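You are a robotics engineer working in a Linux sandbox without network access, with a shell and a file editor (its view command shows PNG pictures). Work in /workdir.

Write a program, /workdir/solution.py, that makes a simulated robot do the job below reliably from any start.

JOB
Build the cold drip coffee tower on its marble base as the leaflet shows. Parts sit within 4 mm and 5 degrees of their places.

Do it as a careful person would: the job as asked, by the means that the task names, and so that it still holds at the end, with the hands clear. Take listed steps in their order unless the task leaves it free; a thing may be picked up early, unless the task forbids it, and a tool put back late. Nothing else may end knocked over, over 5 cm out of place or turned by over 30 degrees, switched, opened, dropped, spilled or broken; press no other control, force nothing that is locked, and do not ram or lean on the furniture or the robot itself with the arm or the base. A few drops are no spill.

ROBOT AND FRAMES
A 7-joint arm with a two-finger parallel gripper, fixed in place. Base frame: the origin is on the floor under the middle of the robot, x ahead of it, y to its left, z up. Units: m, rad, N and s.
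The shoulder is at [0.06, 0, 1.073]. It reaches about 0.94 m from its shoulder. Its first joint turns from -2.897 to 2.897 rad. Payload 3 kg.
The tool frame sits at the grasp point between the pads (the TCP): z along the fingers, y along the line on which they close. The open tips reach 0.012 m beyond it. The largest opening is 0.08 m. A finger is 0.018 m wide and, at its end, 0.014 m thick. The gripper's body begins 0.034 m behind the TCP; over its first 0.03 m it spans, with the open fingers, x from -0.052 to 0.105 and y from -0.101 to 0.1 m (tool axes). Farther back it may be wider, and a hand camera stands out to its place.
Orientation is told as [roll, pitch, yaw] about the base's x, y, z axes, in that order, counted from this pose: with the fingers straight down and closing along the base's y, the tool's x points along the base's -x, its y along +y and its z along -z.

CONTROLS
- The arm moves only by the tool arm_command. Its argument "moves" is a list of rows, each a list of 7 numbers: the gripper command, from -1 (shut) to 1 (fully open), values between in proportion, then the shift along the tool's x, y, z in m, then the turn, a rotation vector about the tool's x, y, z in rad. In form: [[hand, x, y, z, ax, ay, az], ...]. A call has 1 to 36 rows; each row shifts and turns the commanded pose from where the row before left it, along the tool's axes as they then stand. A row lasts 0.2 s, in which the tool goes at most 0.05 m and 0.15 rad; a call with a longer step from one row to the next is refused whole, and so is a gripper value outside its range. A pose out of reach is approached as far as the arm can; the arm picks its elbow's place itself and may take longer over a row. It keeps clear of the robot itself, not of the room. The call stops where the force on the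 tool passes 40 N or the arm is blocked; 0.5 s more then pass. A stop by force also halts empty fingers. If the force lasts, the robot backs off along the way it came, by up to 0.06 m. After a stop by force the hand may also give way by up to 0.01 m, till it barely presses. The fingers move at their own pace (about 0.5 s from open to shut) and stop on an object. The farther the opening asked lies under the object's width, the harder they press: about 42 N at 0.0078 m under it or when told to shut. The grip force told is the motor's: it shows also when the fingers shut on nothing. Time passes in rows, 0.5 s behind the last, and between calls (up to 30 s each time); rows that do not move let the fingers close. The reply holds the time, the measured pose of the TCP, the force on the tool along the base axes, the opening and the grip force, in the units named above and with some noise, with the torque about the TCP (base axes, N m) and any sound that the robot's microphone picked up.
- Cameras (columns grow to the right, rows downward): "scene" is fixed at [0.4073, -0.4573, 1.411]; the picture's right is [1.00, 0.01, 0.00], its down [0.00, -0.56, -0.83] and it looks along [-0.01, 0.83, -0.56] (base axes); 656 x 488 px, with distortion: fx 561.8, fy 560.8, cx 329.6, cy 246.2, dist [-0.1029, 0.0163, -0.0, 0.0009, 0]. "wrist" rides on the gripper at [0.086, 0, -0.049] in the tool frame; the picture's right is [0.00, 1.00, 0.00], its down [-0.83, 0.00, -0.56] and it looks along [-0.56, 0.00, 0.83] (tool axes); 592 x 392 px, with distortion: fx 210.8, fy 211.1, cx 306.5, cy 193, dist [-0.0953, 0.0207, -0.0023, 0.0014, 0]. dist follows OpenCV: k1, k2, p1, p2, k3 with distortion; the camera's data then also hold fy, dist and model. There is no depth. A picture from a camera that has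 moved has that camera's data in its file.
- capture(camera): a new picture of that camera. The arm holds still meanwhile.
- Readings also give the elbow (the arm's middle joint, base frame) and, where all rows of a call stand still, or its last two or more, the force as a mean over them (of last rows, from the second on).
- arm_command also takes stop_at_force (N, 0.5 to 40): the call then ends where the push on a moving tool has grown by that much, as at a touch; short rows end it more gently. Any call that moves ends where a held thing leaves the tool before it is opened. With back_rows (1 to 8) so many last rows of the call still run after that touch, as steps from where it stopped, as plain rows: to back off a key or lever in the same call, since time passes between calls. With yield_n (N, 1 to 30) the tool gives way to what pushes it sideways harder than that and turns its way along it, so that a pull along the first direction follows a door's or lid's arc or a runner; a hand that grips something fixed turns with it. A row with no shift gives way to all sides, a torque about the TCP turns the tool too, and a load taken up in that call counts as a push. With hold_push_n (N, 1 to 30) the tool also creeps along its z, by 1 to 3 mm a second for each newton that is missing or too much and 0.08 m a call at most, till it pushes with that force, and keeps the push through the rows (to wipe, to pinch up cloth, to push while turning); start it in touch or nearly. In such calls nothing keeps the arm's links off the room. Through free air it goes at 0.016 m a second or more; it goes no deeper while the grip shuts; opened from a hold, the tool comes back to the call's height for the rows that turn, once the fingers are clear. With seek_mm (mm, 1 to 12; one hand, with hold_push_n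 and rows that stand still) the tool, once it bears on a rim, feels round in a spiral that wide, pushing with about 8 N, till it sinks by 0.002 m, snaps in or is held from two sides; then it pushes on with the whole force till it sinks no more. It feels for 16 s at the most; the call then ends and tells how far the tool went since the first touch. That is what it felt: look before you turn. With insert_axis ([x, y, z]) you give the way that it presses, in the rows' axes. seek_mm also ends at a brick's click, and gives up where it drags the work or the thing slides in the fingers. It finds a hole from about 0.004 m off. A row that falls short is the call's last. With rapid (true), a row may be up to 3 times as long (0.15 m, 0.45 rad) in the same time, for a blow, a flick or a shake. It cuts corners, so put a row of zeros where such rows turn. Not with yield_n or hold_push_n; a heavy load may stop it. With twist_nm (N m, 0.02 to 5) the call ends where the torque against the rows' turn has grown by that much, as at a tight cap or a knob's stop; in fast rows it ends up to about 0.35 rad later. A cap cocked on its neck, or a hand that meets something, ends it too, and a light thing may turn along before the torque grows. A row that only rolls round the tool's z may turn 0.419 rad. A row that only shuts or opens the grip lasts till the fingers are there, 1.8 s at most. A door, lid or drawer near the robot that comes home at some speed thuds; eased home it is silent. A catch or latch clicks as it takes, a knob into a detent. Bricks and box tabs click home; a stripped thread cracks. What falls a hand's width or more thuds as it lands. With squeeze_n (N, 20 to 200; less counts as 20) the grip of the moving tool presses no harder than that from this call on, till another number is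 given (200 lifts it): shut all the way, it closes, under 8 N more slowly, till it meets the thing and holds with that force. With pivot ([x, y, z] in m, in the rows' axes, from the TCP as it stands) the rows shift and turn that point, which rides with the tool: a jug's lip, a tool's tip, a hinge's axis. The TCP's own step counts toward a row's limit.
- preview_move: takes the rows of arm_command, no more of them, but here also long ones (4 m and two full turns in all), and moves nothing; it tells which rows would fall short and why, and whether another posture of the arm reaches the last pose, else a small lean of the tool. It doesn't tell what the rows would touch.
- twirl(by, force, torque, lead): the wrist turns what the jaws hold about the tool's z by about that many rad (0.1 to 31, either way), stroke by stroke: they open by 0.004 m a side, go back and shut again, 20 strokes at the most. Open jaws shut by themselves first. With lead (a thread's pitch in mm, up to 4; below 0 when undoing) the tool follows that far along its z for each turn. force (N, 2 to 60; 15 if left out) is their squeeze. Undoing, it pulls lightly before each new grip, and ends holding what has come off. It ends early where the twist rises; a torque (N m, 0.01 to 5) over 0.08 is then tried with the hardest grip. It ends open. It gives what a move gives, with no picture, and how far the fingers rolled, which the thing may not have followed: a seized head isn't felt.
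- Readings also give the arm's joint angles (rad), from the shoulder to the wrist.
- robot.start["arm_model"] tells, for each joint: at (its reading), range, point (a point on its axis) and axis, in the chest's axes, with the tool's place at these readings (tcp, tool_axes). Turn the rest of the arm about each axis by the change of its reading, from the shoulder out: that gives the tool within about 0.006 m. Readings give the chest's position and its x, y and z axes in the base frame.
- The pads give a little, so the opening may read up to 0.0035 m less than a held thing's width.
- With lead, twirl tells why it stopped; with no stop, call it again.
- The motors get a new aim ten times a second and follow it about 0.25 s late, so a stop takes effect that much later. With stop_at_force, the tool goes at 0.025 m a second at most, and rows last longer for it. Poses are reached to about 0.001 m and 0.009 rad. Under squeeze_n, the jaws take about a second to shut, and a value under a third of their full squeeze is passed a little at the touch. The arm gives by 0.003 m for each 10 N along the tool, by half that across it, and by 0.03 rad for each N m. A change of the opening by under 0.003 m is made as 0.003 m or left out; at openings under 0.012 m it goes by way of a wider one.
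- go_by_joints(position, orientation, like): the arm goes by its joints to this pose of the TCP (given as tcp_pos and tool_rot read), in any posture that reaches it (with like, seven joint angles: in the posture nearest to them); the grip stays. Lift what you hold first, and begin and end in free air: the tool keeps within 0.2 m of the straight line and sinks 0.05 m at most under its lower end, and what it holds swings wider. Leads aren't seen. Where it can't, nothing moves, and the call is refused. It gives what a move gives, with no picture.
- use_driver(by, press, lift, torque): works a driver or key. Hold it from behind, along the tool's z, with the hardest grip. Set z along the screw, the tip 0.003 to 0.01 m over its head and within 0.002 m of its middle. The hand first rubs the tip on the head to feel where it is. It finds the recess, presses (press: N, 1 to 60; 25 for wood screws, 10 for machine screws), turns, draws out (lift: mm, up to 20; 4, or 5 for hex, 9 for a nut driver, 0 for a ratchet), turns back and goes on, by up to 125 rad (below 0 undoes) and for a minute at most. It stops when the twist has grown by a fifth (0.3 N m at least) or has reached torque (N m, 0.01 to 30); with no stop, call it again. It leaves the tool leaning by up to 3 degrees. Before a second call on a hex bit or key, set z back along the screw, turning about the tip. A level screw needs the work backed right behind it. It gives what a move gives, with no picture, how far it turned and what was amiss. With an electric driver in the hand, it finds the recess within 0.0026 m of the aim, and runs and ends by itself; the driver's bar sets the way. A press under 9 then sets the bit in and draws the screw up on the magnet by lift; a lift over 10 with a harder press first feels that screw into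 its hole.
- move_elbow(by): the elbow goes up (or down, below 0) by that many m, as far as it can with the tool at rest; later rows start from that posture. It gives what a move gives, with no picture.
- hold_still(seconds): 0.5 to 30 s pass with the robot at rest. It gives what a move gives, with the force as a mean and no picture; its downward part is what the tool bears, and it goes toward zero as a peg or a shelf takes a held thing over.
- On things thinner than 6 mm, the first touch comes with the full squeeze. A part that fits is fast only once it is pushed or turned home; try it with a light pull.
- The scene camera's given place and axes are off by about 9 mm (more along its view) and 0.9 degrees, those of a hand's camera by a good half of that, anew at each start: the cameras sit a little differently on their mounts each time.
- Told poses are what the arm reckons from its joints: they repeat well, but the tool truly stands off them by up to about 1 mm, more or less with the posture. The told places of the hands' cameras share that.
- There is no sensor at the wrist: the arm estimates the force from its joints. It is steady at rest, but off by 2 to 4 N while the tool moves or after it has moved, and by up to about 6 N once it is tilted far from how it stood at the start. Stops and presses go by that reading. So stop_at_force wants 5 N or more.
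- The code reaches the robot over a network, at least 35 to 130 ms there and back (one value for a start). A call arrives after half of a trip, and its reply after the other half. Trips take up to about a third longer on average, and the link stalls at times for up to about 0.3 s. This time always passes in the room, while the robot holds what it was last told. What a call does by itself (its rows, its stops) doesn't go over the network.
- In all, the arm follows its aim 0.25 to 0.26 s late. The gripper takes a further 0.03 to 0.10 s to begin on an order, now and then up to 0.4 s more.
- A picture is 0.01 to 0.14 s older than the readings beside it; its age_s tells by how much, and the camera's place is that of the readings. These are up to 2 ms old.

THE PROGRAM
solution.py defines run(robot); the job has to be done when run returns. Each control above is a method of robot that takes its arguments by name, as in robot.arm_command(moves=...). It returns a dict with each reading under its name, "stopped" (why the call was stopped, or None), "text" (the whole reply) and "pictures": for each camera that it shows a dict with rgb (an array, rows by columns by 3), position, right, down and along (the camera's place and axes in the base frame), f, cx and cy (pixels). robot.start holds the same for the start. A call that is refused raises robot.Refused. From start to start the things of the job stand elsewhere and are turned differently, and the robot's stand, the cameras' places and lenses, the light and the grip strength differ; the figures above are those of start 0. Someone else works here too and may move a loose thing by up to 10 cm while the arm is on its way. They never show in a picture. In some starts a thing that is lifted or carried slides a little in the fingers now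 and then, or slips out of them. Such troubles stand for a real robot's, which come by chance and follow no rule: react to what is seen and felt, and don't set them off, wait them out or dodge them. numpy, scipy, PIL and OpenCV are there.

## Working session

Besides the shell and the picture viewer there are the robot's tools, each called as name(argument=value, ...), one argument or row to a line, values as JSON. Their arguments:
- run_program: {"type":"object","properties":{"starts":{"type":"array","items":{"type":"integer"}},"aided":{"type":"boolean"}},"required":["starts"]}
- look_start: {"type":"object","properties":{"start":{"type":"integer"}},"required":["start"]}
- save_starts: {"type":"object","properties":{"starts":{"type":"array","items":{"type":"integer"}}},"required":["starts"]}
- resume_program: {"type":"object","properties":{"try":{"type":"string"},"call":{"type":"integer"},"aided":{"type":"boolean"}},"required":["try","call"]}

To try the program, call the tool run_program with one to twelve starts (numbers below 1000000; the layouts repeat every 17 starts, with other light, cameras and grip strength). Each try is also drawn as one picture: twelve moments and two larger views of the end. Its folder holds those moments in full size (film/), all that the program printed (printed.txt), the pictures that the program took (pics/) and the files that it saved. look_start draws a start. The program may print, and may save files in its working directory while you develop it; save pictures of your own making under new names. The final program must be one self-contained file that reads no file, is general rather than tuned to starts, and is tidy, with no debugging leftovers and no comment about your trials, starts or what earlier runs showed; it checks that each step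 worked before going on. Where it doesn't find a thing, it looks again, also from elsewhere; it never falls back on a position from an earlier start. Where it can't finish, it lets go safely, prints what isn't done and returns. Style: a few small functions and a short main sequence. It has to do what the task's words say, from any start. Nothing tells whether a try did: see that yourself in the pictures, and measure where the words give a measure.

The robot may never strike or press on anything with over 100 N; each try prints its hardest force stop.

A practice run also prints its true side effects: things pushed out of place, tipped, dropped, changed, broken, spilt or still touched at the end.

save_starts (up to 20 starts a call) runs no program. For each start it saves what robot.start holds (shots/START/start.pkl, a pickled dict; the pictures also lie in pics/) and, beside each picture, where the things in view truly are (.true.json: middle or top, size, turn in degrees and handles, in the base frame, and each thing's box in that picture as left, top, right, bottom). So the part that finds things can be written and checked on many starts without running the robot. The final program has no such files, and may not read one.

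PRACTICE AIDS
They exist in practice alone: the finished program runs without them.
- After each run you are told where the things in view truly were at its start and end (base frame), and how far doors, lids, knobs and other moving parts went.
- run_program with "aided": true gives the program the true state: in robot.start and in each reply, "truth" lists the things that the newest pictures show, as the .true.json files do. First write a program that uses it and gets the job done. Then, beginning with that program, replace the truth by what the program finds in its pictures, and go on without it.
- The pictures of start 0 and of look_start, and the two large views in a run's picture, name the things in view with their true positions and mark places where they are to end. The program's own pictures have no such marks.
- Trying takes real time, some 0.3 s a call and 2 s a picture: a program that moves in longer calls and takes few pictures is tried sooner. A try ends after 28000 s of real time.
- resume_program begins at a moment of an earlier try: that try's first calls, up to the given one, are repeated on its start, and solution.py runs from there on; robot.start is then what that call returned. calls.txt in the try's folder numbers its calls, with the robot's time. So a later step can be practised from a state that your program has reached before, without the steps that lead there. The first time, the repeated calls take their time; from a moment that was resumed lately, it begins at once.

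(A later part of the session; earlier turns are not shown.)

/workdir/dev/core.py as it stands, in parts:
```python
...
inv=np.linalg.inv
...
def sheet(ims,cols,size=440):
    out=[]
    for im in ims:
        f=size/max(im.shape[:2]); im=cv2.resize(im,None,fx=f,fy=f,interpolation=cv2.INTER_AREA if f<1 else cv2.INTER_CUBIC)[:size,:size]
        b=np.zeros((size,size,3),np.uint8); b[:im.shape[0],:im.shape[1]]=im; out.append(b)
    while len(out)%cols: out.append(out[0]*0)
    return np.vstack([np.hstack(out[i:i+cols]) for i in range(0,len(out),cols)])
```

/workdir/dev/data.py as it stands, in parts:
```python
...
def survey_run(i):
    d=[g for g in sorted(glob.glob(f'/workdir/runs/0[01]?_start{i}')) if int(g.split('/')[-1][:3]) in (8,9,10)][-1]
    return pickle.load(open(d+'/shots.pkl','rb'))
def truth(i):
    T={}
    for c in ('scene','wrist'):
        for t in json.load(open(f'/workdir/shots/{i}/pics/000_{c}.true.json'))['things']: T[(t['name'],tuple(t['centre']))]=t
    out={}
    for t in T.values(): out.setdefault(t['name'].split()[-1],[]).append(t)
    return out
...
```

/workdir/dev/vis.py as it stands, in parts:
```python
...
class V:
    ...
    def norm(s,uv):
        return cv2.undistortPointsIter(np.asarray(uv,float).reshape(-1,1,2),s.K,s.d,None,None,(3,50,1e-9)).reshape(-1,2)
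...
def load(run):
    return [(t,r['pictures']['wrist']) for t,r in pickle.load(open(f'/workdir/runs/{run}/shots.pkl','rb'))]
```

```bash
mkdir -p /workdir/src && cd /workdir/src && cat > a_geometry.py <<'EOF'
"""Builds the cold drip coffee tower on its marble base.

The wrist camera finds each part by its colours and measures it by laying the part's
outline over the edges in the pictures. Grips and paths are chosen for clearance, and
each part is measured in the hand, set in by feel and looked at before the next one.
"""
from dataclasses import dataclass, replace
from itertools import product

import cv2
import numpy as np
from numpy.linalg import inv, norm
from scipy.ndimage import gaussian_filter1d, maximum_filter
from scipy.spatial.transform import Rotation

MM = 0.001
TABLE = 0.74
SHOULDER = np.array([0.06, 0.0, 1.073])
CAMERA = np.array([0.086, 0.0, -0.049])     # the wrist camera's place in the tool frame
UP = np.array([0.0, 0.0, 1.0])


class Trouble(Exception):
    """A step did not go as planned."""


# ---------------------------------------------------------------- poses (4 x 4 matrices)

def frame(p=(0, 0, 0), R=np.eye(3)):
    T = np.eye(4)
    T[:3, :3], T[:3, 3] = R, p
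    return T


def twist(d):
    return frame(d[:3], Rotation.from_rotvec(d[3:6]).as_matrix())


def upright(p, yaw=0.0):
    return twist([*p, 0, 0, yaw])


def tool_pose(p, yaw, lean=0.0, roll=0.0):
    """Fingers down, turned by yaw; a positive lean swings the tips forward."""
    return frame(p, Rotation.from_euler("xyz", [roll, -lean, yaw]).as_matrix() * [-1, 1, -1])


def out_of(T, P):
    return P @ T[:3, :3].T + T[:3, 3]


def into(T, P):
    return (P - T[:3, 3]) @ T[:3, :3]


def unit(v):
    return v / np.maximum(norm(v, axis=-1, keepdims=True), 1e-12)


def heading(v):
    return np.arctan2(v[1], v[0])


def wrap(angle, low=-np.pi):
    return (angle - low) % (2 * np.pi) + low


def polar(radius, azimuth, z):
    return np.array([SHOULDER[0] + radius * np.cos(azimuth), SHOULDER[1] + radius * np.sin(azimuth), z])


def apart(A, B):
    """Horizontal distance between two poses."""
    return norm(A[:2, 3] - B[:2, 3])


def tilt(T):
    return np.arccos(np.clip(T[2, 2], -1, 1))


def lattice(low, high, step):
    axes = [np.linspace(a, b, int(np.ceil((b - a) / step)) + 1) for a, b in zip(low, high)]
    return np.stack(np.meshgrid(*axes, indexing="ij"), -1)


# ---------------------------------------------------------------- the kit (sizes in mm)

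def circle(r, z, x=0):
    """Points and tangents of a level circle."""
    a = np.linspace(0, 2 * np.pi, int(np.clip(2 * r, 24, 64)), endpoint=False)
    return np.c_[(x + r * np.cos(a)) * MM, r * np.sin(a) * MM, z * MM + 0 * a, -np.sin(a), np.cos(a), 0 * a]


def lines(x, y, z):
    """Points and tangents of a level rectangle with these half sizes."""
    sides = [[a, s * y, z, 1e3, 0, 0] for s in (-1, 1) for a in np.arange(3 - x, x, 6)]
    ends = [[s * x, b, z, 0, 1e3, 0] for s in (-1, 1) for b in np.arange(3 - y, y, 6)]
    return np.array(sides + ends) * MM


def patch(inner, outer, z, x=0, y=0):
    """Points at height z whose distance from a rectangle (or a point) lies in this band."""
    P = lattice((-x - outer, -y - outer, z), (x + outer, y + outer, z), 2 + x / 20).reshape(-1, 3)
    distance = norm(np.maximum(abs(P[:, :2]) - (x, y), 0), axis=1)
    return P[(distance >= inner) & (distance <= outer)] * MM


@dataclass(eq=False)
class Shape:
    name: str
    height: float
    blocks: np.ndarray              # footprint, as rounded rectangles: half x, half y, radius
    edges: np.ndarray               # creases that show in pictures: points and tangents
    paint: list                     # what it looks like from above: colour, weight, points
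    profile: np.ndarray = None      # (radius, height) from foot to top, for turned parts
    opaque: bool = True
    bore: float = 0.0

    def gap(self, Q):
        """Distance of points (in the shape's frame) from the footprint, negative inside."""
        d = abs(Q[..., None, :2]) - self.blocks[:, :2]
        return (norm(np.maximum(d, 0), axis=-1) + np.minimum(d.max(-1), 0) - self.blocks[:, 2]).min(-1)

    def radius(self, z):
        return np.interp(z, self.profile[:, 1], self.profile[:, 0])

    def contains(self, Q):
        r, z = norm(Q[..., :2], axis=-1), Q[..., 2]
        gap = self.gap(Q) if self.profile is None else r - self.radius(z)
        return (gap < -0.3 * MM) & (r >= self.bore) & (z > 0.2 * MM) & (z < self.height - 0.2 * MM)

    def outline(self, eye):
        """The creases and, as seen from eye, the silhouette."""
        if self.profile is None:
            return self.edges
        z = np.arange(1.3 * MM, self.height, 2 * MM)
        r = self.radius(z)
        slope = (self.radius(z + 0.1 * MM) - r) / (0.1 * MM)
        cosine = (r - slope * (z - eye[2])) / max(norm(eye[:2]), 1e-6)
        z, r, slope, cosine = (np.tile(v[abs(cosine) < 0.97], 2) for v in (z, r, slope, cosine))
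        a = heading(eye) + np.arccos(cosine) * np.repeat([1, -1], len(z) // 2)
        c, s = np.cos(a), np.sin(a)
        return np.r_[self.edges, np.c_[r * c, r * s, z, unit(np.c_[slope * c, slope * s, np.ones(len(z))])]]


def turned(name, profile, circles, paint, opaque=True):
    profile = np.array(profile) * MM
    return Shape(name, profile[-1, 1], np.array([[0, 0, profile[:, 0].max()]]),
                 np.vstack([circle(*c) for c in circles]), paint, profile, opaque)


def flat(name, height, blocks, edges, paint, **more):
    return Shape(name, height * MM, np.array(blocks) * MM, np.vstack(edges), paint, **more)


def shelf_edges(z):
    ring, sides, ends = circle(43, z), lines(85, 17, z), np.r_[circle(17, z, 85), circle(17, z, -85)]
    return np.r_[circle(27.8, z), ring[abs(ring[:, 1]) > 19 * MM], ends[abs(ends[:, 0]) > 85 * MM],
                 sides[(abs(sides[:, 0]) > 42 * MM) & (sides[:, 3] > 0)]]


BASE = flat("base", 30, [(110, 60, 0)],
            [lines(110, 60, 30), circle(40.5, 36), circle(45, 36), circle(6.05, 30, 85), circle(6.05, 30, -85)],
            [("pale", 1, patch(0, 5, 30, 100, 50)), ("pale", -1, patch(12, 25, 30, 110, 60)),
             ("pale", -0.3, patch(41, 45, 36))])
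SHELF = flat("shelf", 12, [(0, 0, 43), (85, 0, 17)],
             [shelf_edges(12), shelf_edges(0), circle(6.1, 12, 85), circle(6.1, 12, -85)],
             [("dark", 0.5, patch(30, 41, 10)), ("dark", 1, patch(0, 12, 10, 85)),
              ("dark", -0.5, patch(0, 20, 6)), ("dark", -0.5, patch(26, 32, 6, 85))], bore=27.8 * MM)
RACK = flat("rack", 28, [(100, 50, 0)], [lines(100, 50, 28)], [])
CARD = flat("leaflet", 265, [(210, 70, 0)], [lines(210, 96, 0)],
            [("pale", 1, patch(0, 5, 0, 200, 86)), ("pale", -1, patch(8, 30, 0, 210, 96))], opaque=False)
CARAFE = turned("carafe", [(37, 0), (38.8, 3), (38.8, 45), (27, 63), (28, 65), (28, 77), (27, 77), (27, 82)],
                [(27.7, 65), (27.8, 76.8), (38.5, 1), (28.8, 82)],
                [("black", 1, patch(26.5, 29, 71)), ("pale", 0.5, patch(0, 24, 30))], opaque=False)
POST = turned("post", [(4.5, 0), (5.6, 2), (5.6, 26), (13, 26), (13, 136)],
              [(13, 136), (6.1, 136), (13, 26), (5, 0.5)],
              [("dark", 0.6, patch(0, 11, 136)), ("dark", 0.4, patch(0, 9, 80)), ("dark", -0.6, patch(17, 24, 136))])
CUP = turned("cup", [(26.7, 0), (26.7, 34), (32.6, 34), (32.6, 39), (27, 39), (27, 72)],
             [(26.8, 39), (32.5, 39), (32.5, 34), (27, 72), (24.8, 72), (26.5, 1)],
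             [("brass", 1, patch(27, 32, 37)), ("pale", 0.5, patch(0, 20, 37))], opaque=False)
FILTER = turned("filter", [(22.3, 0), (22.3, 4.5), (2.5, 4.5), (2.5, 38), (7, 44), (7, 55), (6.3, 57)],
                [(22.3, 4.5), (6.5, 56.5)],
                [("pale", 1, patch(0, 20, 4)), ("pale", -1, patch(26, 33, 4))])
DISH = turned("dish", [(23, 0), (23, 6), (28, 6), (28, 18)], [(28, 18), (24.8, 18), (27.8, 6.5)],
              [("pale", 1, patch(0, 26, 14)), ("pale", -1, patch(34, 41, 14))])
FINIAL = turned("finial", [(4.5, 0), (5.6, 2), (5.6, 26), (13, 26), (13, 29.5), (8, 31), (10.6, 36),
                           (10.6, 46), (9.5, 49), (4, 52)], [(13.1, 26), (12.9, 29.3), (10.2, 48)],
                [("brass", 1, patch(0, 9, 42)), ("brass", 0.3, patch(0, 10, 28)), ("brass", -1, patch(18, 26, 35))])
BOWL = turned("bowl", [(26, 0), (26, 22), (46, 36), (46, 85)], [(45.8, 85), (43.8, 85), (6.2, 26), (9.8, 26)],
              [("pale", 1, patch(16, 40, 45)), ("pale", -0.7, patch(0, 8, 20)), ("pale", -0.4, patch(52, 60, 70))],
              opaque=False)
NEEDLE = turned("needle", [(1.5, 0), (4, 14), (4, 50), (7.9, 56), (7.9, 70), (7, 71)], [(7.8, 70.3), (7.8, 56.5)],
                [("red", 1, patch(0, 6, 63))])
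LID = turned("lid", [(42, 0), (42, 6), (48, 6), (48, 13), (11, 14), (11, 29), (9, 32)], [(47.8, 13), (9.5, 31)],
             [("dark", 1, patch(18, 45, 13)), ("dark", -1, patch(54, 62, 8)), ("brass", 0.3, patch(0, 9, 26))])
KIT = [BASE, SHELF, SHELF, LID, POST, POST, POST, POST, NEEDLE, CARAFE, CUP, FINIAL, FINIAL, DISH, FILTER, BOWL]


@dataclass(eq=False)
class Part:
    shape: Shape
    T: np.ndarray               # pose of the middle of its foot; in the tool frame while it is held
    held: bool = False

    def pose(self, tool):
        return tool @ self.T if self.held else self.T

    @property
    def top(self):
        return self.T[2, 3] + self.shape.height


def hand_boxes(opening):
    """Corner pairs, in the tool frame, of the fingers (first six), the body and the camera."""
    w = opening / 2 / MM
    finger = np.array([[(-9, w, -4), (9, w + 14.5, 12)], [(-10, w + 3, -17), (10, w + 25, -4)],
                       [(-11, w + 8, -34), (11, w + 36, -17)]])
    body = [[(-22, -102, -60), (22, 102, -34)], [(-36, -104, -160), (36, 104, -60)],
            [(-52, -18, -85), (-22, 18, -34)], [(36, -18, -100), (106, 18, -33)]]
    return np.r_[finger, np.sort(finger * [1, -1, 1], axis=1), body] * MM
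EOF
cat > b_vision.py <<'EOF'


# ---------------------------------------------------------------- seeing

def sample(image, uv):
    return cv2.remap(image, uv.astype(np.float32), None, cv2.INTER_LINEAR)


class View:
    """A wrist picture and the tool's pose and opening when it was taken."""

    def __init__(self, picture, tool, opening, mount):
        self.lens, self.tool = {k: picture[k] for k in ("f", "fy", "cx", "cy", "dist")}, tool
        self.mount = mount      # shared by all views, so that calibrating it corrects them all
        self.rgb = cv2.GaussianBlur(picture["rgb"].astype(np.float32), (0, 0), 0.5)
        self.gx, self.gy = (cv2.Scharr(self.rgb, -1, *d) / 32 for d in ((1, 0), (0, 1)))
        self.open = np.zeros(self.rgb.shape[:2], np.float32)
        self.open[3:int(picture["cy"] + 0.78 * picture["fy"]), 3:-3] = 1
        for low, high in hand_boxes(opening)[:6]:
            corners = self.project(out_of(tool, np.array(list(product(*zip(low - MM, high + MM))))))
            cv2.fillConvexPoly(self.open, cv2.convexHull(np.rint(corners).astype(np.int32)), 0)

    @property
    def camera(self):
        return self.tool @ self.mount

    def project(self, P):
        Q = into(self.camera, P)
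        x, y = (np.clip(Q[..., i] / np.maximum(Q[..., 2], 1e-4), -2.5, 2.5) for i in (0, 1))
        k1, k2, p1, p2, k3 = self.lens["dist"]
        r = x * x + y * y
        scale = 1 + r * (k1 + r * (k2 + r * k3))
        u = x * scale + 2 * p1 * x * y + p2 * (r + 2 * x * x)
        v = y * scale + 2 * p2 * x * y + p1 * (r + 2 * y * y)
        return np.stack([self.lens["f"] * u + self.lens["cx"], self.lens["fy"] * v + self.lens["cy"]], -1)

    def shows(self, uv):
        return sample(self.open, uv.reshape(len(uv), -1, 2)).reshape(uv.shape[:-1]) > 0.99

    def colours(self, table):
        """How far each pixel has each of the kit's colours, judged against the table top."""
        uv = self.project(table)
        wood = np.median(sample(self.rgb, uv)[self.shows(uv)], 0)
        red, light, blue = np.moveaxis(np.log((self.rgb + 10) / (wood + 10)), -1, 0)
        red, blue = red - light, blue - light

        def ramp(value, none, full):
            return np.clip((value - none) / (full - none), 0, 1)
        brass = ramp(blue, -0.12, -0.45) * ramp(red, 0.22, 0.14) * ramp(light, -0.9, -0.6)
        return {"pale": ramp(red, -0.05, -0.12) * ramp(blue, 0.04, 0.13) * ramp(light, -1.3, -0.9),
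                "dark": ramp(light, -0.15, -0.4) * ramp(red, -0.08, -0.02) * ramp(red, 0.6, 0.4) * (1 - brass),
                "black": ramp(light, -0.4, -1.0) * ramp(red, 0.12, 0.04),
                "red": ramp(red, 0.4, 0.7), "brass": brass}


def hidden(P, view, scene):
    """Which points lie behind an opaque part, as the camera sees them."""
    ray = view.camera[:3, 3] - P
    along = np.minimum(np.geomspace(1.5 * MM, 0.3, 36) / norm(ray, axis=1, keepdims=True), 1)
    Q = P[:, None] + ray[:, None] * along[..., None]
    low, high = Q.min((0, 1)), Q.max((0, 1))
    behind = np.zeros(len(P), bool)
    for part in scene:
        T = part.pose(view.tool)
        size = part.shape.blocks.sum(1).max() + part.shape.height * np.sin(tilt(T))
        if part.shape.opaque and norm((T[:3, 3] - np.clip(T[:3, 3], low, high))[:2]) < size:
            behind |= part.shape.contains(into(T, Q)).any(1)
    return behind


def scan(part, view, scene, offsets):
    """Edge strength across the part's visible outline, and the outline's shift (px) per
    unit of twist of the part (about the TCP if it is held) and of the camera."""
    T, camera = part.pose(view.tool), view.camera
    outline = part.shape.outline(into(T, camera[:3, 3]))
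    P, tangent = out_of(T, outline[:, :3]), outline[:, 3:] @ T[:3, :3].T
    uv = view.project(P)
    seen = view.shows(uv)
    if seen.any():
        seen[seen] = ~hidden(P[seen], view, {part, *scene})
    if not seen.any():
        return np.zeros((0, len(offsets))), np.zeros((0, 12))
    P, tangent, uv = P[seen], tangent[seen], uv[seen]
    slope = np.stack([view.project(P + d) - uv for d in np.eye(3) * 1e-5], -1) / 1e-5
    along = unit(np.einsum("nij,nj->ni", slope, tangent))
    across = along[:, ::-1] * [1, -1]
    at = uv[:, None] + offsets[:, None] * across[:, None]
    gx, gy = (cv2.remap(g, at.astype(np.float32), None, cv2.INTER_CUBIC) for g in (view.gx, view.gy))
    edge, skew = (norm(gx * d[:, :1, None] + gy * d[:, 1:, None], axis=2) for d in (across, along))
    pull = np.einsum("ni,nij->nj", across, slope)
    by_part, by_camera = (np.c_[pull @ F[:3, :3], np.cross(P - F[:3, 3], pull) @ F[:3, :3]]
                          for F in (view.tool if part.held else T, camera))
    return np.sqrt(np.maximum(edge ** 2 - 2 * skew ** 2, 0)) * view.shows(at), np.c_[by_part, -by_camera]


def scan_all(part, views, scene, span):
    offsets = np.arange(-2 * span, 2 * span + 1) / 2
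    edge, J = map(np.vstack, zip(*(scan(part, view, scene, offsets) for view in views)))
    return offsets, edge, J


def nudge(part, d):
    part.T = twist(d) @ part.T if part.held else part.T @ twist(d)


def saturate(edge):
    return edge ** 2 / (edge ** 2 + 36)


def nearest_edges(offsets, edge, width):
    """For each outline point the offset and strength of the best edge within about width."""
    left, mid, right = edge[:, :-2], edge[:, 1:-1], edge[:, 2:]
    peak = (mid > left) & (mid >= right)
    place = offsets[1:-1] + peak * 0.25 * (right - left) / np.maximum(2 * mid - left - right, 1e-6)
    strength = peak * saturate(mid) * np.sqrt(mid / (mid.max(1, keepdims=True) + 1e-6))
    best = np.arange(len(edge)), (strength * np.exp(-0.5 * (place / width) ** 2)).argmax(1)
    return place[best], strength[best]


def snap(part, views, scene, sigma):
    """Moves the part, by a few sigma at most, to where its outline meets the most edges."""
    J = scan_all(part, views, scene, 1)[2][:, :6]
    if len(J) < 12:
        return
    span = int(np.clip(3 * norm(J * sigma, axis=1).max(), 4, 45))
    _, edge, J = scan_all(part, views, scene, span)
    noise = np.r_[np.zeros((1, 6)), np.random.default_rng(0).uniform(-2.5, 2.5, (900, 6))] * sigma
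    best = np.zeros(6)
    for scale in (1, 0.3, 0.1):
        blurred = gaussian_filter1d(saturate(edge), 1 + scale * span / 8, axis=1)
        trial = best + scale * noise
        column = np.clip(np.rint(2 * (trial @ J[:, :6].T + span)).astype(int), 0, 4 * span)
        merit = blurred[np.arange(len(J)), column].mean(1) - 0.003 * norm(trial / (sigma + 1e-9), axis=1) ** 2
        best = trial[merit.argmax()]
    nudge(part, best)


def refine(part, views, scene, sigma, camera_sigma=(0,) * 6, widths=(1.5, 1, 0.7)):
    """Least-squares fit of the outline to the edges; sigma says how far each of the six
    freedoms may stray. Returns the share of the outline that then lies on edges."""
    sigma, total = np.r_[sigma, camera_sigma], np.zeros(12)
    for width in widths:
        offsets, edge, J = scan_all(part, views, scene, int(2 * width + 1.7))
        if len(J) < 12:
            return np.nan
        miss, strength = nearest_edges(offsets, edge, width)
        J, step = J * sigma, np.zeros(12)
        for _ in range(5):
            near = 1 / (1 + ((miss - J @ step) / (0.6 * width)) ** 2)
            weighted = J.T * strength * near
            step = np.linalg.solve(weighted @ J + np.eye(12), weighted @ miss - total)
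        total += step
        nudge(part, (step * sigma)[:6])
        views[0].mount[:] = views[0].mount @ twist((step * sigma)[6:])
    return np.mean(strength * near)


def leeway(shift, lift, tip=0.0, turn=0.0):
    return np.array([shift * MM, shift * MM, lift * MM, tip, tip, turn])


def measure(part, views, scene, sigma):
    if part.shape.profile is not None and not part.held:
        sigma = sigma * [1, 1, 1, 1, 1, 0]
    snap(part, views, scene, sigma)
    return refine(part, views, scene, sigma)


class Map:
    """The views' colours, projected onto level planes over the table."""
    STEP = 3 * MM

    def __init__(self, views, centre, size):
        self.views, self.layers = views, {}
        reach = self.STEP * np.arange(-int(size / self.STEP), int(size / self.STEP) + 1)
        self.cells = np.stack(np.meshgrid(centre[0] + reach, centre[1] + reach, 0, indexing="ij"), -1)[:, :, 0]
        self.colours = [view.colours(table_points()) for view in views]

    def layer(self, colour, z):
        if z not in self.layers:
            P = self.cells + UP * (TABLE + z)
            sums, count = dict.fromkeys(self.colours[0], 0), 0.02
            for view, colours in zip(self.views, self.colours):
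                uv, ray = view.project(P), view.camera[:3, 3] - P
                weight = view.shows(uv) * (ray[..., 2] / norm(ray, axis=-1)) ** 3
                sums, count = {c: sums[c] + weight * sample(colours[c], uv) for c in sums}, count + weight
            self.layers[z] = {c: (sums[c] / count).astype(np.float32) for c in sums}
        return self.layers[z][colour]

    def likeness(self, shape, yaw):
        total = 0
        for colour, weight, points in shape.paint:
            cell = np.rint(out_of(upright((0, 0, 0), yaw), points)[:, :2] / self.STEP).astype(int)
            half = abs(cell).max()
            kernel = np.zeros((2 * half + 1, 2 * half + 1), np.float32)
            np.add.at(kernel, tuple((cell + half).T), weight / len(cell))
            total = total + cv2.filter2D(self.layer(colour, round(points[0, 2] / 0.006) * 0.006), -1, kernel)
        return total / sum(max(weight, 0) for _, weight, _ in shape.paint)

    def guesses(self, shape, count):
        """The places whose colours are most like the shape's, each with its likeness."""
        yaws = np.arange(0, np.pi, np.radians(4)) if shape.profile is None else [0.0]
        maps = np.array([self.likeness(shape, yaw) for yaw in yaws])
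        best = maps.max(0)
        peak = (best == maximum_filter(best, int(shape.blocks[0, 1:].sum() / self.STEP) + 5)) & (best > 0.12)
        cells = sorted(zip(*np.nonzero(peak)), key=lambda cell: -best[cell])[:count]
        return [(best[c], Part(shape, upright(self.cells[c] + UP * TABLE, yaws[maps[:, c[0], c[1]].argmax()])))
                for c in cells]
EOF
cat > ../dev/off.py <<'EOF'
import sys,pickle,glob,time,json
sys.path.insert(0,'/workdir/dev')
import numpy as np
np.set_printoptions(precision=4,suppress=True,linewidth=200)
for f in sorted(glob.glob('/workdir/src/[a-z]_*.py')): exec(compile(open(f).read(),f,'exec'))
from data import survey_run,truth
from core import sheet
NAMES={'base':BASE,'post':POST,'shelf':SHELF,'finial':FINIAL,'carafe':CARAFE,'cup':CUP,'disc':FILTER,'dish':DISH,'bowl':BOWL,'needle':NEEDLE,'lid':LID,'block':RACK,'leaflet':CARD}
RM=Rotation.from_matrix(np.array([[0,1,0],[-.827,0,-.5622],[-.5622,0,.827]]).T).as_matrix()
def mkviews(shots,opening=None):
    mount=frame(CAMERA,RM); out=[]
    for t,r in shots:
        p=r['pictures']['wrist']; R=Rotation.from_matrix(np.c_[p['right'],p['down'],p['along']]).as_matrix()
        tool=frame(np.array(p['position'])+[0,0,.0017],R)@inv(frame(CAMERA,RM))
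        w=r['state']['gripper_width'] if 'state' in r else (opening or 0.08)
        v=View(p,tool,w,mount); v.raw=p['rgb']; v.tag=t; out.append(v)
    return out
def tparts(things): return [Part(NAMES[t['name'].split()[-1]],upright([*t['centre'][:2],t['foot_top_z'][0]],np.radians(t['yaw']))) for t in things]
def true_parts(i): return tparts([t for L in truth(i%17).values() for t in L])
def overlay(part,view,scene=(),k=4,pad=15,gamma=1):
    T=part.pose(view.tool); E=part.shape.outline(into(T,view.camera[:3,3])); P=out_of(T,E[:,:3]); uv=view.project(P)
    ok=view.shows(uv)&~hidden(P,view,{part,*scene}); h,w=view.raw.shape[:2]
    lo=np.clip(uv.min(0)-pad,0,[w-20,h-20]).astype(int); hi=np.maximum((uv.max(0)+pad).astype(int),lo+20)
    im=cv2.resize(np.ascontiguousarray(view.raw[lo[1]:hi[1],lo[0]:hi[0],::-1]),None,fx=k,fy=k,interpolation=cv2.INTER_CUBIC)
    im=(255*(im/255.)**gamma).astype(np.uint8)
    for p in ((uv-lo+.5)*k-.5)[ok]: cv2.circle(im,(int(p[0]*16),int(p[1]*16)),16,(255,0,255),-1,cv2.LINE_AA,4)
    return im
EOF
cat > ../dev/t1.py <<'EOF'
from off import *
import off
sets=[(i,survey_run(i)) for i in map(int,sys.argv[1].split(','))if i<17]+[(i,pickle.load(open(f'../runs/012_start{i}/shots.pkl','rb'))) for i in map(int,sys.argv[1].split(',')) if i>=17]
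for i,S in sets:
    t0=time.time(); V=mkviews(S); sv=[v for v in V if v.tag=='survey']; TP=true_parts(i)
    az=np.mean([heading(v.tool[:3,3]-SHOULDER) for v in sv])
    off.table_points=lambda: np.array([[polar(r,az+a,TABLE) for a in np.arange(-.6,.6,.02)] for r in np.arange(.42,.7,.01)])
    M=Map(sv,polar(.55,az,0),.62); g=M.guesses(BASE,2); base=g[0][1]
    print(i,'base',[round(float(x[0]),2) for x in g],(base.T[:2,3]-TP[0].T[:2,3])*1e3,end=' ')
    s=refine(base,[v for v in V if v.tag!='touch'],[],leeway(10,5,0,.1),[.005]*3+[.012]*3,(8,8,5,3,2,1,.7,.7))
    print(round(s,2),(base.T[:3,3]-TP[0].T[:3,3])*1e3,Rotation.from_matrix(RM.T@V[0].mount[:3,:3]).as_rotvec()*1e3)
    M=Map(sv,polar(.55,az,0),.62)
    for sh in dict.fromkeys(KIT[1:]+[CARD]):
        o=[]
        for like,p in M.guesses(sh,KIT.count(sh)+4):
            p0=p.T.copy()
            near=sorted(sv,key=lambda v:apart(v.camera,p.T))[:5]
            s=measure(p,near,[],leeway(4,1,0,.04)) if sh is not CARD else 0
            e=min([apart(p.T,t.T) for t in TP if t.shape is sh]+[1])
            o.append(f"{'*' if e<.004 else ''}{like:.2f}/{s:.2f}"+(f"({e*1e3:.1f})" if e<.03 else ''))
        print('   ',sh.name,*o)
    print('   t',time.time()-t0)
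EOF
cd ../dev && python t1.py 17,21,22,25
```

```text
17 base [0.78, 0.3] [ 0.0606 -3.6074] 0.68 [ 0.5767 -0.4424 -0.2654] [-2.106   2.8948 -3.94  ]
    shelf *0.61/0.72(0.7) *0.56/0.71(0.3) 0.50/0.12 0.45/0.09 0.43/0.08 0.43/0.10
    lid *0.76/0.57(1.3) 0.48/0.19 0.36/0.22 0.31/0.07 0.30/0.12
    post *0.80/0.52(0.7) *0.78/0.53(0.5) *0.78/0.52(0.7) *0.77/0.55(0.4) 0.65/0.10 0.60/0.12 0.60/0.22 0.60/0.09
    needle *0.98/0.54(0.6) 0.71/0.23 0.57/0.16 0.55/0.13 0.55/0.21
    carafe 0.78/0.11 0.76/0.10 0.75/0.12 0.72/0.07 0.70/0.11
    cup *0.51/0.41(0.7) 0.45/0.16 0.38/0.12 0.37/0.14 0.37/0.12
    finial *0.80/0.51(0.6) *0.71/0.54(0.5) 0.51/0.16 0.29/0.09 0.26/0.15 0.25/0.12
    dish *0.96/0.60(0.1) 0.65/0.20 0.52/0.21 0.52/0.13 0.47/0.09
    filter *0.93/0.57(0.8) 0.58/0.18 0.55/0.20 0.51/0.10 0.48/0.10
    bowl *0.51/0.38(0.5) 0.50/0.08 0.45/0.07 0.43/0.06 0.42/0.13
    leaflet 0.52/0.00 0.40/0.00 0.39/0.00 0.37/0.00
   t 9.866737842559814
21 base [0.75, 0.25] [ 4.2803 -1.5165] 0.67 [ 0.3446 -0.0952 -0.4683] [ -0.4279  -5.2282 -14.8055]
    shelf *0.56/0.69(0.4) *0.52/0.66(0.5) 0.46/0.10 0.43/0.09 0.42/0.09 0.42/0.08
    lid *0.75/0.55(0.6) 0.46/0.20 0.31/0.17 0.30/0.11 0.30/0.08
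    post 0.73/0.07 0.70/0.15 *0.68/0.41(0.5) 0.67/0.17 *0.67/0.50(0.4) *0.67/0.44(0.5) *0.65/0.48(0.5) 0.62/0.15
    needle *0.98/0.53(0.6) 0.91/0.14 0.82/0.10 0.81/0.12 0.81/0.07
    carafe 0.81/0.06 0.77/0.14 0.76/0.07 0.73/0.11 0.61/0.06
    cup *0.55/0.42(0.4) 0.44/0.13 0.39/0.11 0.38/0.16 0.37/0.11
    finial *0.84/0.48(0.4) *0.80/0.52(0.3) 0.52/0.14 0.26/0.13 0.25/0.08 0.23/0.13
    dish *0.99/0.58(0.6) 0.74/0.19 0.55/0.23 0.51/0.11 0.51/0.15
    filter *0.94/0.63(0.4) 0.56/0.18 0.56/0.14 0.55/0.12 0.50/0.16
    bowl *0.76/0.34(0.3) 0.46/0.07 0.43/0.06 0.39/0.07 0.37/0.10
    leaflet 0.54/0.00 0.54/0.00 0.47/0.00 0.39/0.00
   t 8.621470212936401
22 base [0.68, 0.32] [ 1.6781 -1.8055] 0.61 [-0.6602  0.0691 -0.1268] [ 2.822  10.6472  2.8828]
    shelf *0.63/0.69(0.5) *0.62/0.63(0.5) 0.45/0.10 0.45/0.08 0.44/0.11 0.43/0.08
    lid *0.74/0.54(0.6) 0.50/0.22 0.41/0.19 0.37/0.11 0.33/0.09
    post *0.78/0.48(0.3) 0.74/0.07 *0.71/0.45(0.6) *0.66/0.45(0.8) *0.64/0.48(0.9) 0.63/0.25 0.63/0.05 0.62/0.07
    needle *0.95/0.50(0.4) 0.88/0.15 0.73/0.16 0.67/0.11 0.65/0.14
    carafe 0.90/0.06 0.87/0.06 0.74/0.10 0.73/0.09 0.57/0.06
    cup *0.42/0.40(0.6) 0.41/0.14 0.37/0.11 0.36/0.07 0.36/0.10
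    finial *0.84/0.46(0.6) *0.68/0.45(0.6) 0.42/0.15 0.21/0.12 0.18/0.15 0.17/0.12
    dish *0.99/0.47(0.2) 0.74/0.21 0.71/0.13 0.55/0.16 0.51/0.12
    filter *0.97/0.57(0.2) 0.60/0.21 0.57/0.16 0.56/0.17 0.51/0.15
    bowl *0.62/0.36(0.3) 0.43/0.05 0.40/0.09 0.37/0.07 0.36/0.07
    leaflet 0.56/0.00 0.53/0.00 0.52/0.00 0.48/0.00
   t 8.772685050964355
25 base [0.76, 0.31] [-1.5488 -0.6581] 0.53 [ 0.4956  0.6641 -0.2358] [-3.453  -8.1651 -0.762 ]
    shelf *0.58/0.54(0.7) *0.55/0.56(0.4) 0.45/0.07 0.43/0.08 0.42/0.07 0.41/0.10
    lid *0.77/0.48(1.2) 0.43/0.15 0.42/0.18 0.33/0.10 0.32/0.06
    post *0.82/0.35(0.3) *0.81/0.43(1.5) *0.80/0.32(0.7) *0.78/0.40(1.2) 0.72/0.05 0.67/0.14 0.63/0.02 0.63/0.13
    needle *0.97/0.39(0.3) 0.69/0.07 0.64/0.24 0.61/0.19 0.56/0.15
    carafe 0.83/0.07 0.82/0.05 0.77/0.08 0.70/0.10 0.59/0.11
    cup *0.40/0.35(0.9) 0.38/0.11 0.35/0.11 0.34/0.09 0.34/0.09
    finial *0.82/0.46(0.8) *0.78/0.50(1.2) 0.67/0.20 0.32/0.13 0.21/0.11 0.16/0.13
    dish *0.99/0.39(0.1) 0.77/0.20 0.52/0.14 0.52/0.09 0.49/0.08
    filter *0.97/0.53(0.9) 0.57/0.20 0.56/0.16 0.53/0.15 0.51/0.39
    bowl *0.73/0.34(0.5) 0.48/0.08 0.47/0.05 0.40/0.07 0.38/0.09
    leaflet 0.54/0.00 0.49/0.00 0.45/0.00 0.44/0.00
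   t 9.098071575164795
```

```bash
cd /workdir/src && python - <<'EOF'
import re
s=open('a_geometry.py').read()
s=s.replace('''[("black", 1, patch(26.5, 29, 71)), ("pale", 0.5, patch(0, 24, 30))], opaque=False)''','''[("black", 1, patch(26.5, 29, 71)), ("black", -1, patch(36, 44, 71)), ("pale", 0.3, patch(0, 24, 30))],
                opaque=False)''')
s=s.replace('''[("red", 1, patch(0, 6, 63))])''','''[("red", 1, patch(0, 6, 63)), ("red", -1, patch(14, 22, 63))])''')
s=s.replace('''[("pale", 1, patch(0, 5, 0, 200, 86)), ("pale", -1, patch(8, 30, 0, 210, 96))], opaque=False)''','''[("pale", 1, patch(0, 5, 0, 200, 86)), ("wood", 1, patch(4, 26, 0, 210, 96))], opaque=False)''')
open('a_geometry.py','w').write(s)
s=open('b_vision.py').read()
s=s.replace('''"red": ramp(red, 0.4, 0.7), "brass": brass}''','''"wood": ramp(abs(red), 0.1, 0.06) * ramp(abs(blue), 0.16, 0.1) * ramp(light, -0.5, -0.3),
                "red": ramp(red, 0.4, 0.7), "brass": brass}''')
s=s.replace('''        best = maps.max(0)
''','''        on_table = np.clip(cv2.blur(self.layer("wood", 0), (61, 61)) / 0.25, 0, 1)
        best = maps.max(0) * (1 if shape is CARD else on_table)
''')
open('b_vision.py','w').write(s)
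EOF
cd ../dev && cat > t2.py <<'EOF'
from off import *
import off
sets=[(i,survey_run(i)) for i in map(int,sys.argv[1].split(','))if i<17]+[(i,pickle.load(open(f'../runs/012_start{i}/shots.pkl','rb'))) for i in map(int,sys.argv[1].split(',')) if i>=17]
ims=[]
for i,S in sets:
    t0=time.time(); V=mkviews(S); sv=[v for v in V if v.tag=='survey']; TP=true_parts(i)
    az=np.mean([heading(v.tool[:3,3]-SHOULDER) for v in sv])
    off.table_points=lambda: np.array([[polar(r,az+a,TABLE) for a in np.arange(-.6,.6,.02)] for r in np.arange(.42,.7,.01)])
    M=Map(sv,polar(.6,az,0),.66); g=M.guesses(BASE,2); base=g[0][1]
    s=refine(base,[v for v in V if v.tag!='touch'],[],leeway(10,5,0,.1),[.005]*3+[.012]*3,(8,8,5,3,2,1,.7,.7))
    M=Map(sv,polar(.6,az,0),.66); print(i,end=' ')
    for sh in dict.fromkeys(KIT[1:]):
        T=[];F=[(0,0)]
        for like,p in M.guesses(sh,KIT.count(sh)+3):
            near=sorted(sv,key=lambda v:apart(v.camera,p.T))[:5]
            s=np.nan_to_num(measure(p,near,[],leeway(4,1,0,.04)))
            e=min([apart(p.T,t.T) for t in TP if t.shape is sh]+[1])
            (T if e<.004 else F).append((round(float(like),2),round(float(s),2)))
        k=lambda x:x[0]*x[1]
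        print(sh.name[:3]+('' if len(T)==KIT.count(sh) else '!!!'),'%.2f|%.2f'%(k(min(T or [(0,0)],key=k)),k(max(F,key=k))),end=' ')
    g=M.guesses(CARD,3); print([round(float(x[0]),2) for x in g])
    im=(np.dstack([M.layer('pale',0),M.layer('wood',0),M.layer('dark',0)])*255).astype(np.uint8)
    for l,p in g[:2]:
        for q in out_of(p.T,CARD.edges[:,:3]): cv2.circle(im,tuple(np.rint((q[:2]-M.cells[0,0,:2])/M.STEP).astype(int)[::-1].tolist()),1,(255,255,255),-1)
    ims.append(im[::-1,::-1])
cv2.imwrite('../tmp/a.png',sheet(ims,4,440))
EOF
python t2.py 17,21,22,25,1,3,6,7,9,12,13,15
```

```text
1 she 0.30|0.04 lid 0.35|0.08 pos 0.30|0.10 nee 0.40|0.08 car 0.20|0.03 cup 0.23|0.05 fin 0.39|0.12 dis 0.47|0.13 fil 0.52|0.11 bow 0.22|0.04 [0.66, 0.64, 0.6]
3 she 0.25|0.04 lid 0.32|0.08 pos 0.23|0.12 nee 0.35|0.04 car 0.15|0.04 cup 0.21|0.05 fin 0.35|0.07 dis 0.40|0.14 fil 0.35|0.08 bow 0.18|0.05 [0.66, 0.64, 0.6]
6 she 0.30|0.04 lid 0.40|0.08 pos 0.35|0.10 nee 0.45|0.00 car 0.20|0.04 cup 0.14|0.06 fin 0.35|0.11 dis 0.45|0.14 fil 0.51|0.11 bow!!! 0.00|0.08 [0.69, 0.64, 0.62]
7 she 0.34|0.05 lid 0.48|0.08 pos 0.27|0.11 nee 0.44|0.03 car 0.24|0.04 cup 0.16|0.06 fin 0.39|0.13 dis 0.54|0.12 fil 0.45|0.13 bow 0.23|0.07 [0.67, 0.67, 0.61]
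9 she 0.31|0.05 lid 0.38|0.08 pos 0.32|0.10 nee 0.43|0.00 car 0.21|0.04 cup 0.26|0.06 fin 0.40|0.09 dis 0.54|0.15 fil 0.45|0.10 bow 0.22|0.10 [0.62, 0.61, 0.61]
12 she 0.25|0.06 lid 0.36|0.10 pos 0.32|0.09 nee 0.44|0.00 car 0.19|0.04 cup 0.20|0.06 fin 0.28|0.10 dis 0.53|0.15 fil 0.49|0.11 bow 0.19|0.05 [0.67, 0.63, 0.62]
13 she 0.37|0.06 lid 0.39|0.09 pos 0.37|0.12 nee 0.46|0.02 car 0.19|0.04 cup 0.19|0.06 fin 0.34|0.10 dis 0.51|0.15 fil 0.52|0.09 bow!!! 0.00|0.06 [0.65, 0.64, 0.62]
15 she 0.29|0.05 lid 0.37|0.08 pos 0.36|0.12 nee 0.53|0.04 car 0.25|0.04 cup 0.18|0.07 fin 0.36|0.13 dis 0.50|0.14 fil 0.47|0.12 bow 0.19|0.12 [0.63, 0.62, 0.58]
17 she 0.40|0.07 lid 0.43|0.09 pos 0.41|0.09 nee 0.50|0.06 car 0.24|0.04 cup 0.20|0.07 fin 0.39|0.09 dis 0.58|0.13 fil 0.53|0.11 bow 0.19|0.06 [0.62, 0.61, 0.59]
21 she 0.34|0.05 lid 0.41|0.10 pos 0.27|0.12 nee 0.52|0.06 car 0.19|0.06 cup 0.23|0.07 fin 0.40|0.08 dis 0.57|0.14 fil 0.59|0.10 bow 0.26|0.04 [0.7, 0.69, 0.68]
22 she 0.39|0.05 lid 0.39|0.10 pos 0.30|0.16 nee 0.47|0.03 car 0.17|0.03 cup 0.16|0.05 fin 0.30|0.06 dis 0.47|0.16 fil 0.55|0.09 bow 0.22|0.04 [0.68, 0.68, 0.63]
25 she 0.31|0.04 lid 0.37|0.08 pos 0.26|0.09 nee 0.37|0.04 car 0.20|0.04 cup 0.14|0.04 fin 0.37|0.13 dis 0.39|0.15 fil 0.51|0.11 bow 0.25|0.03 [0.68, 0.65, 0.62]
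```

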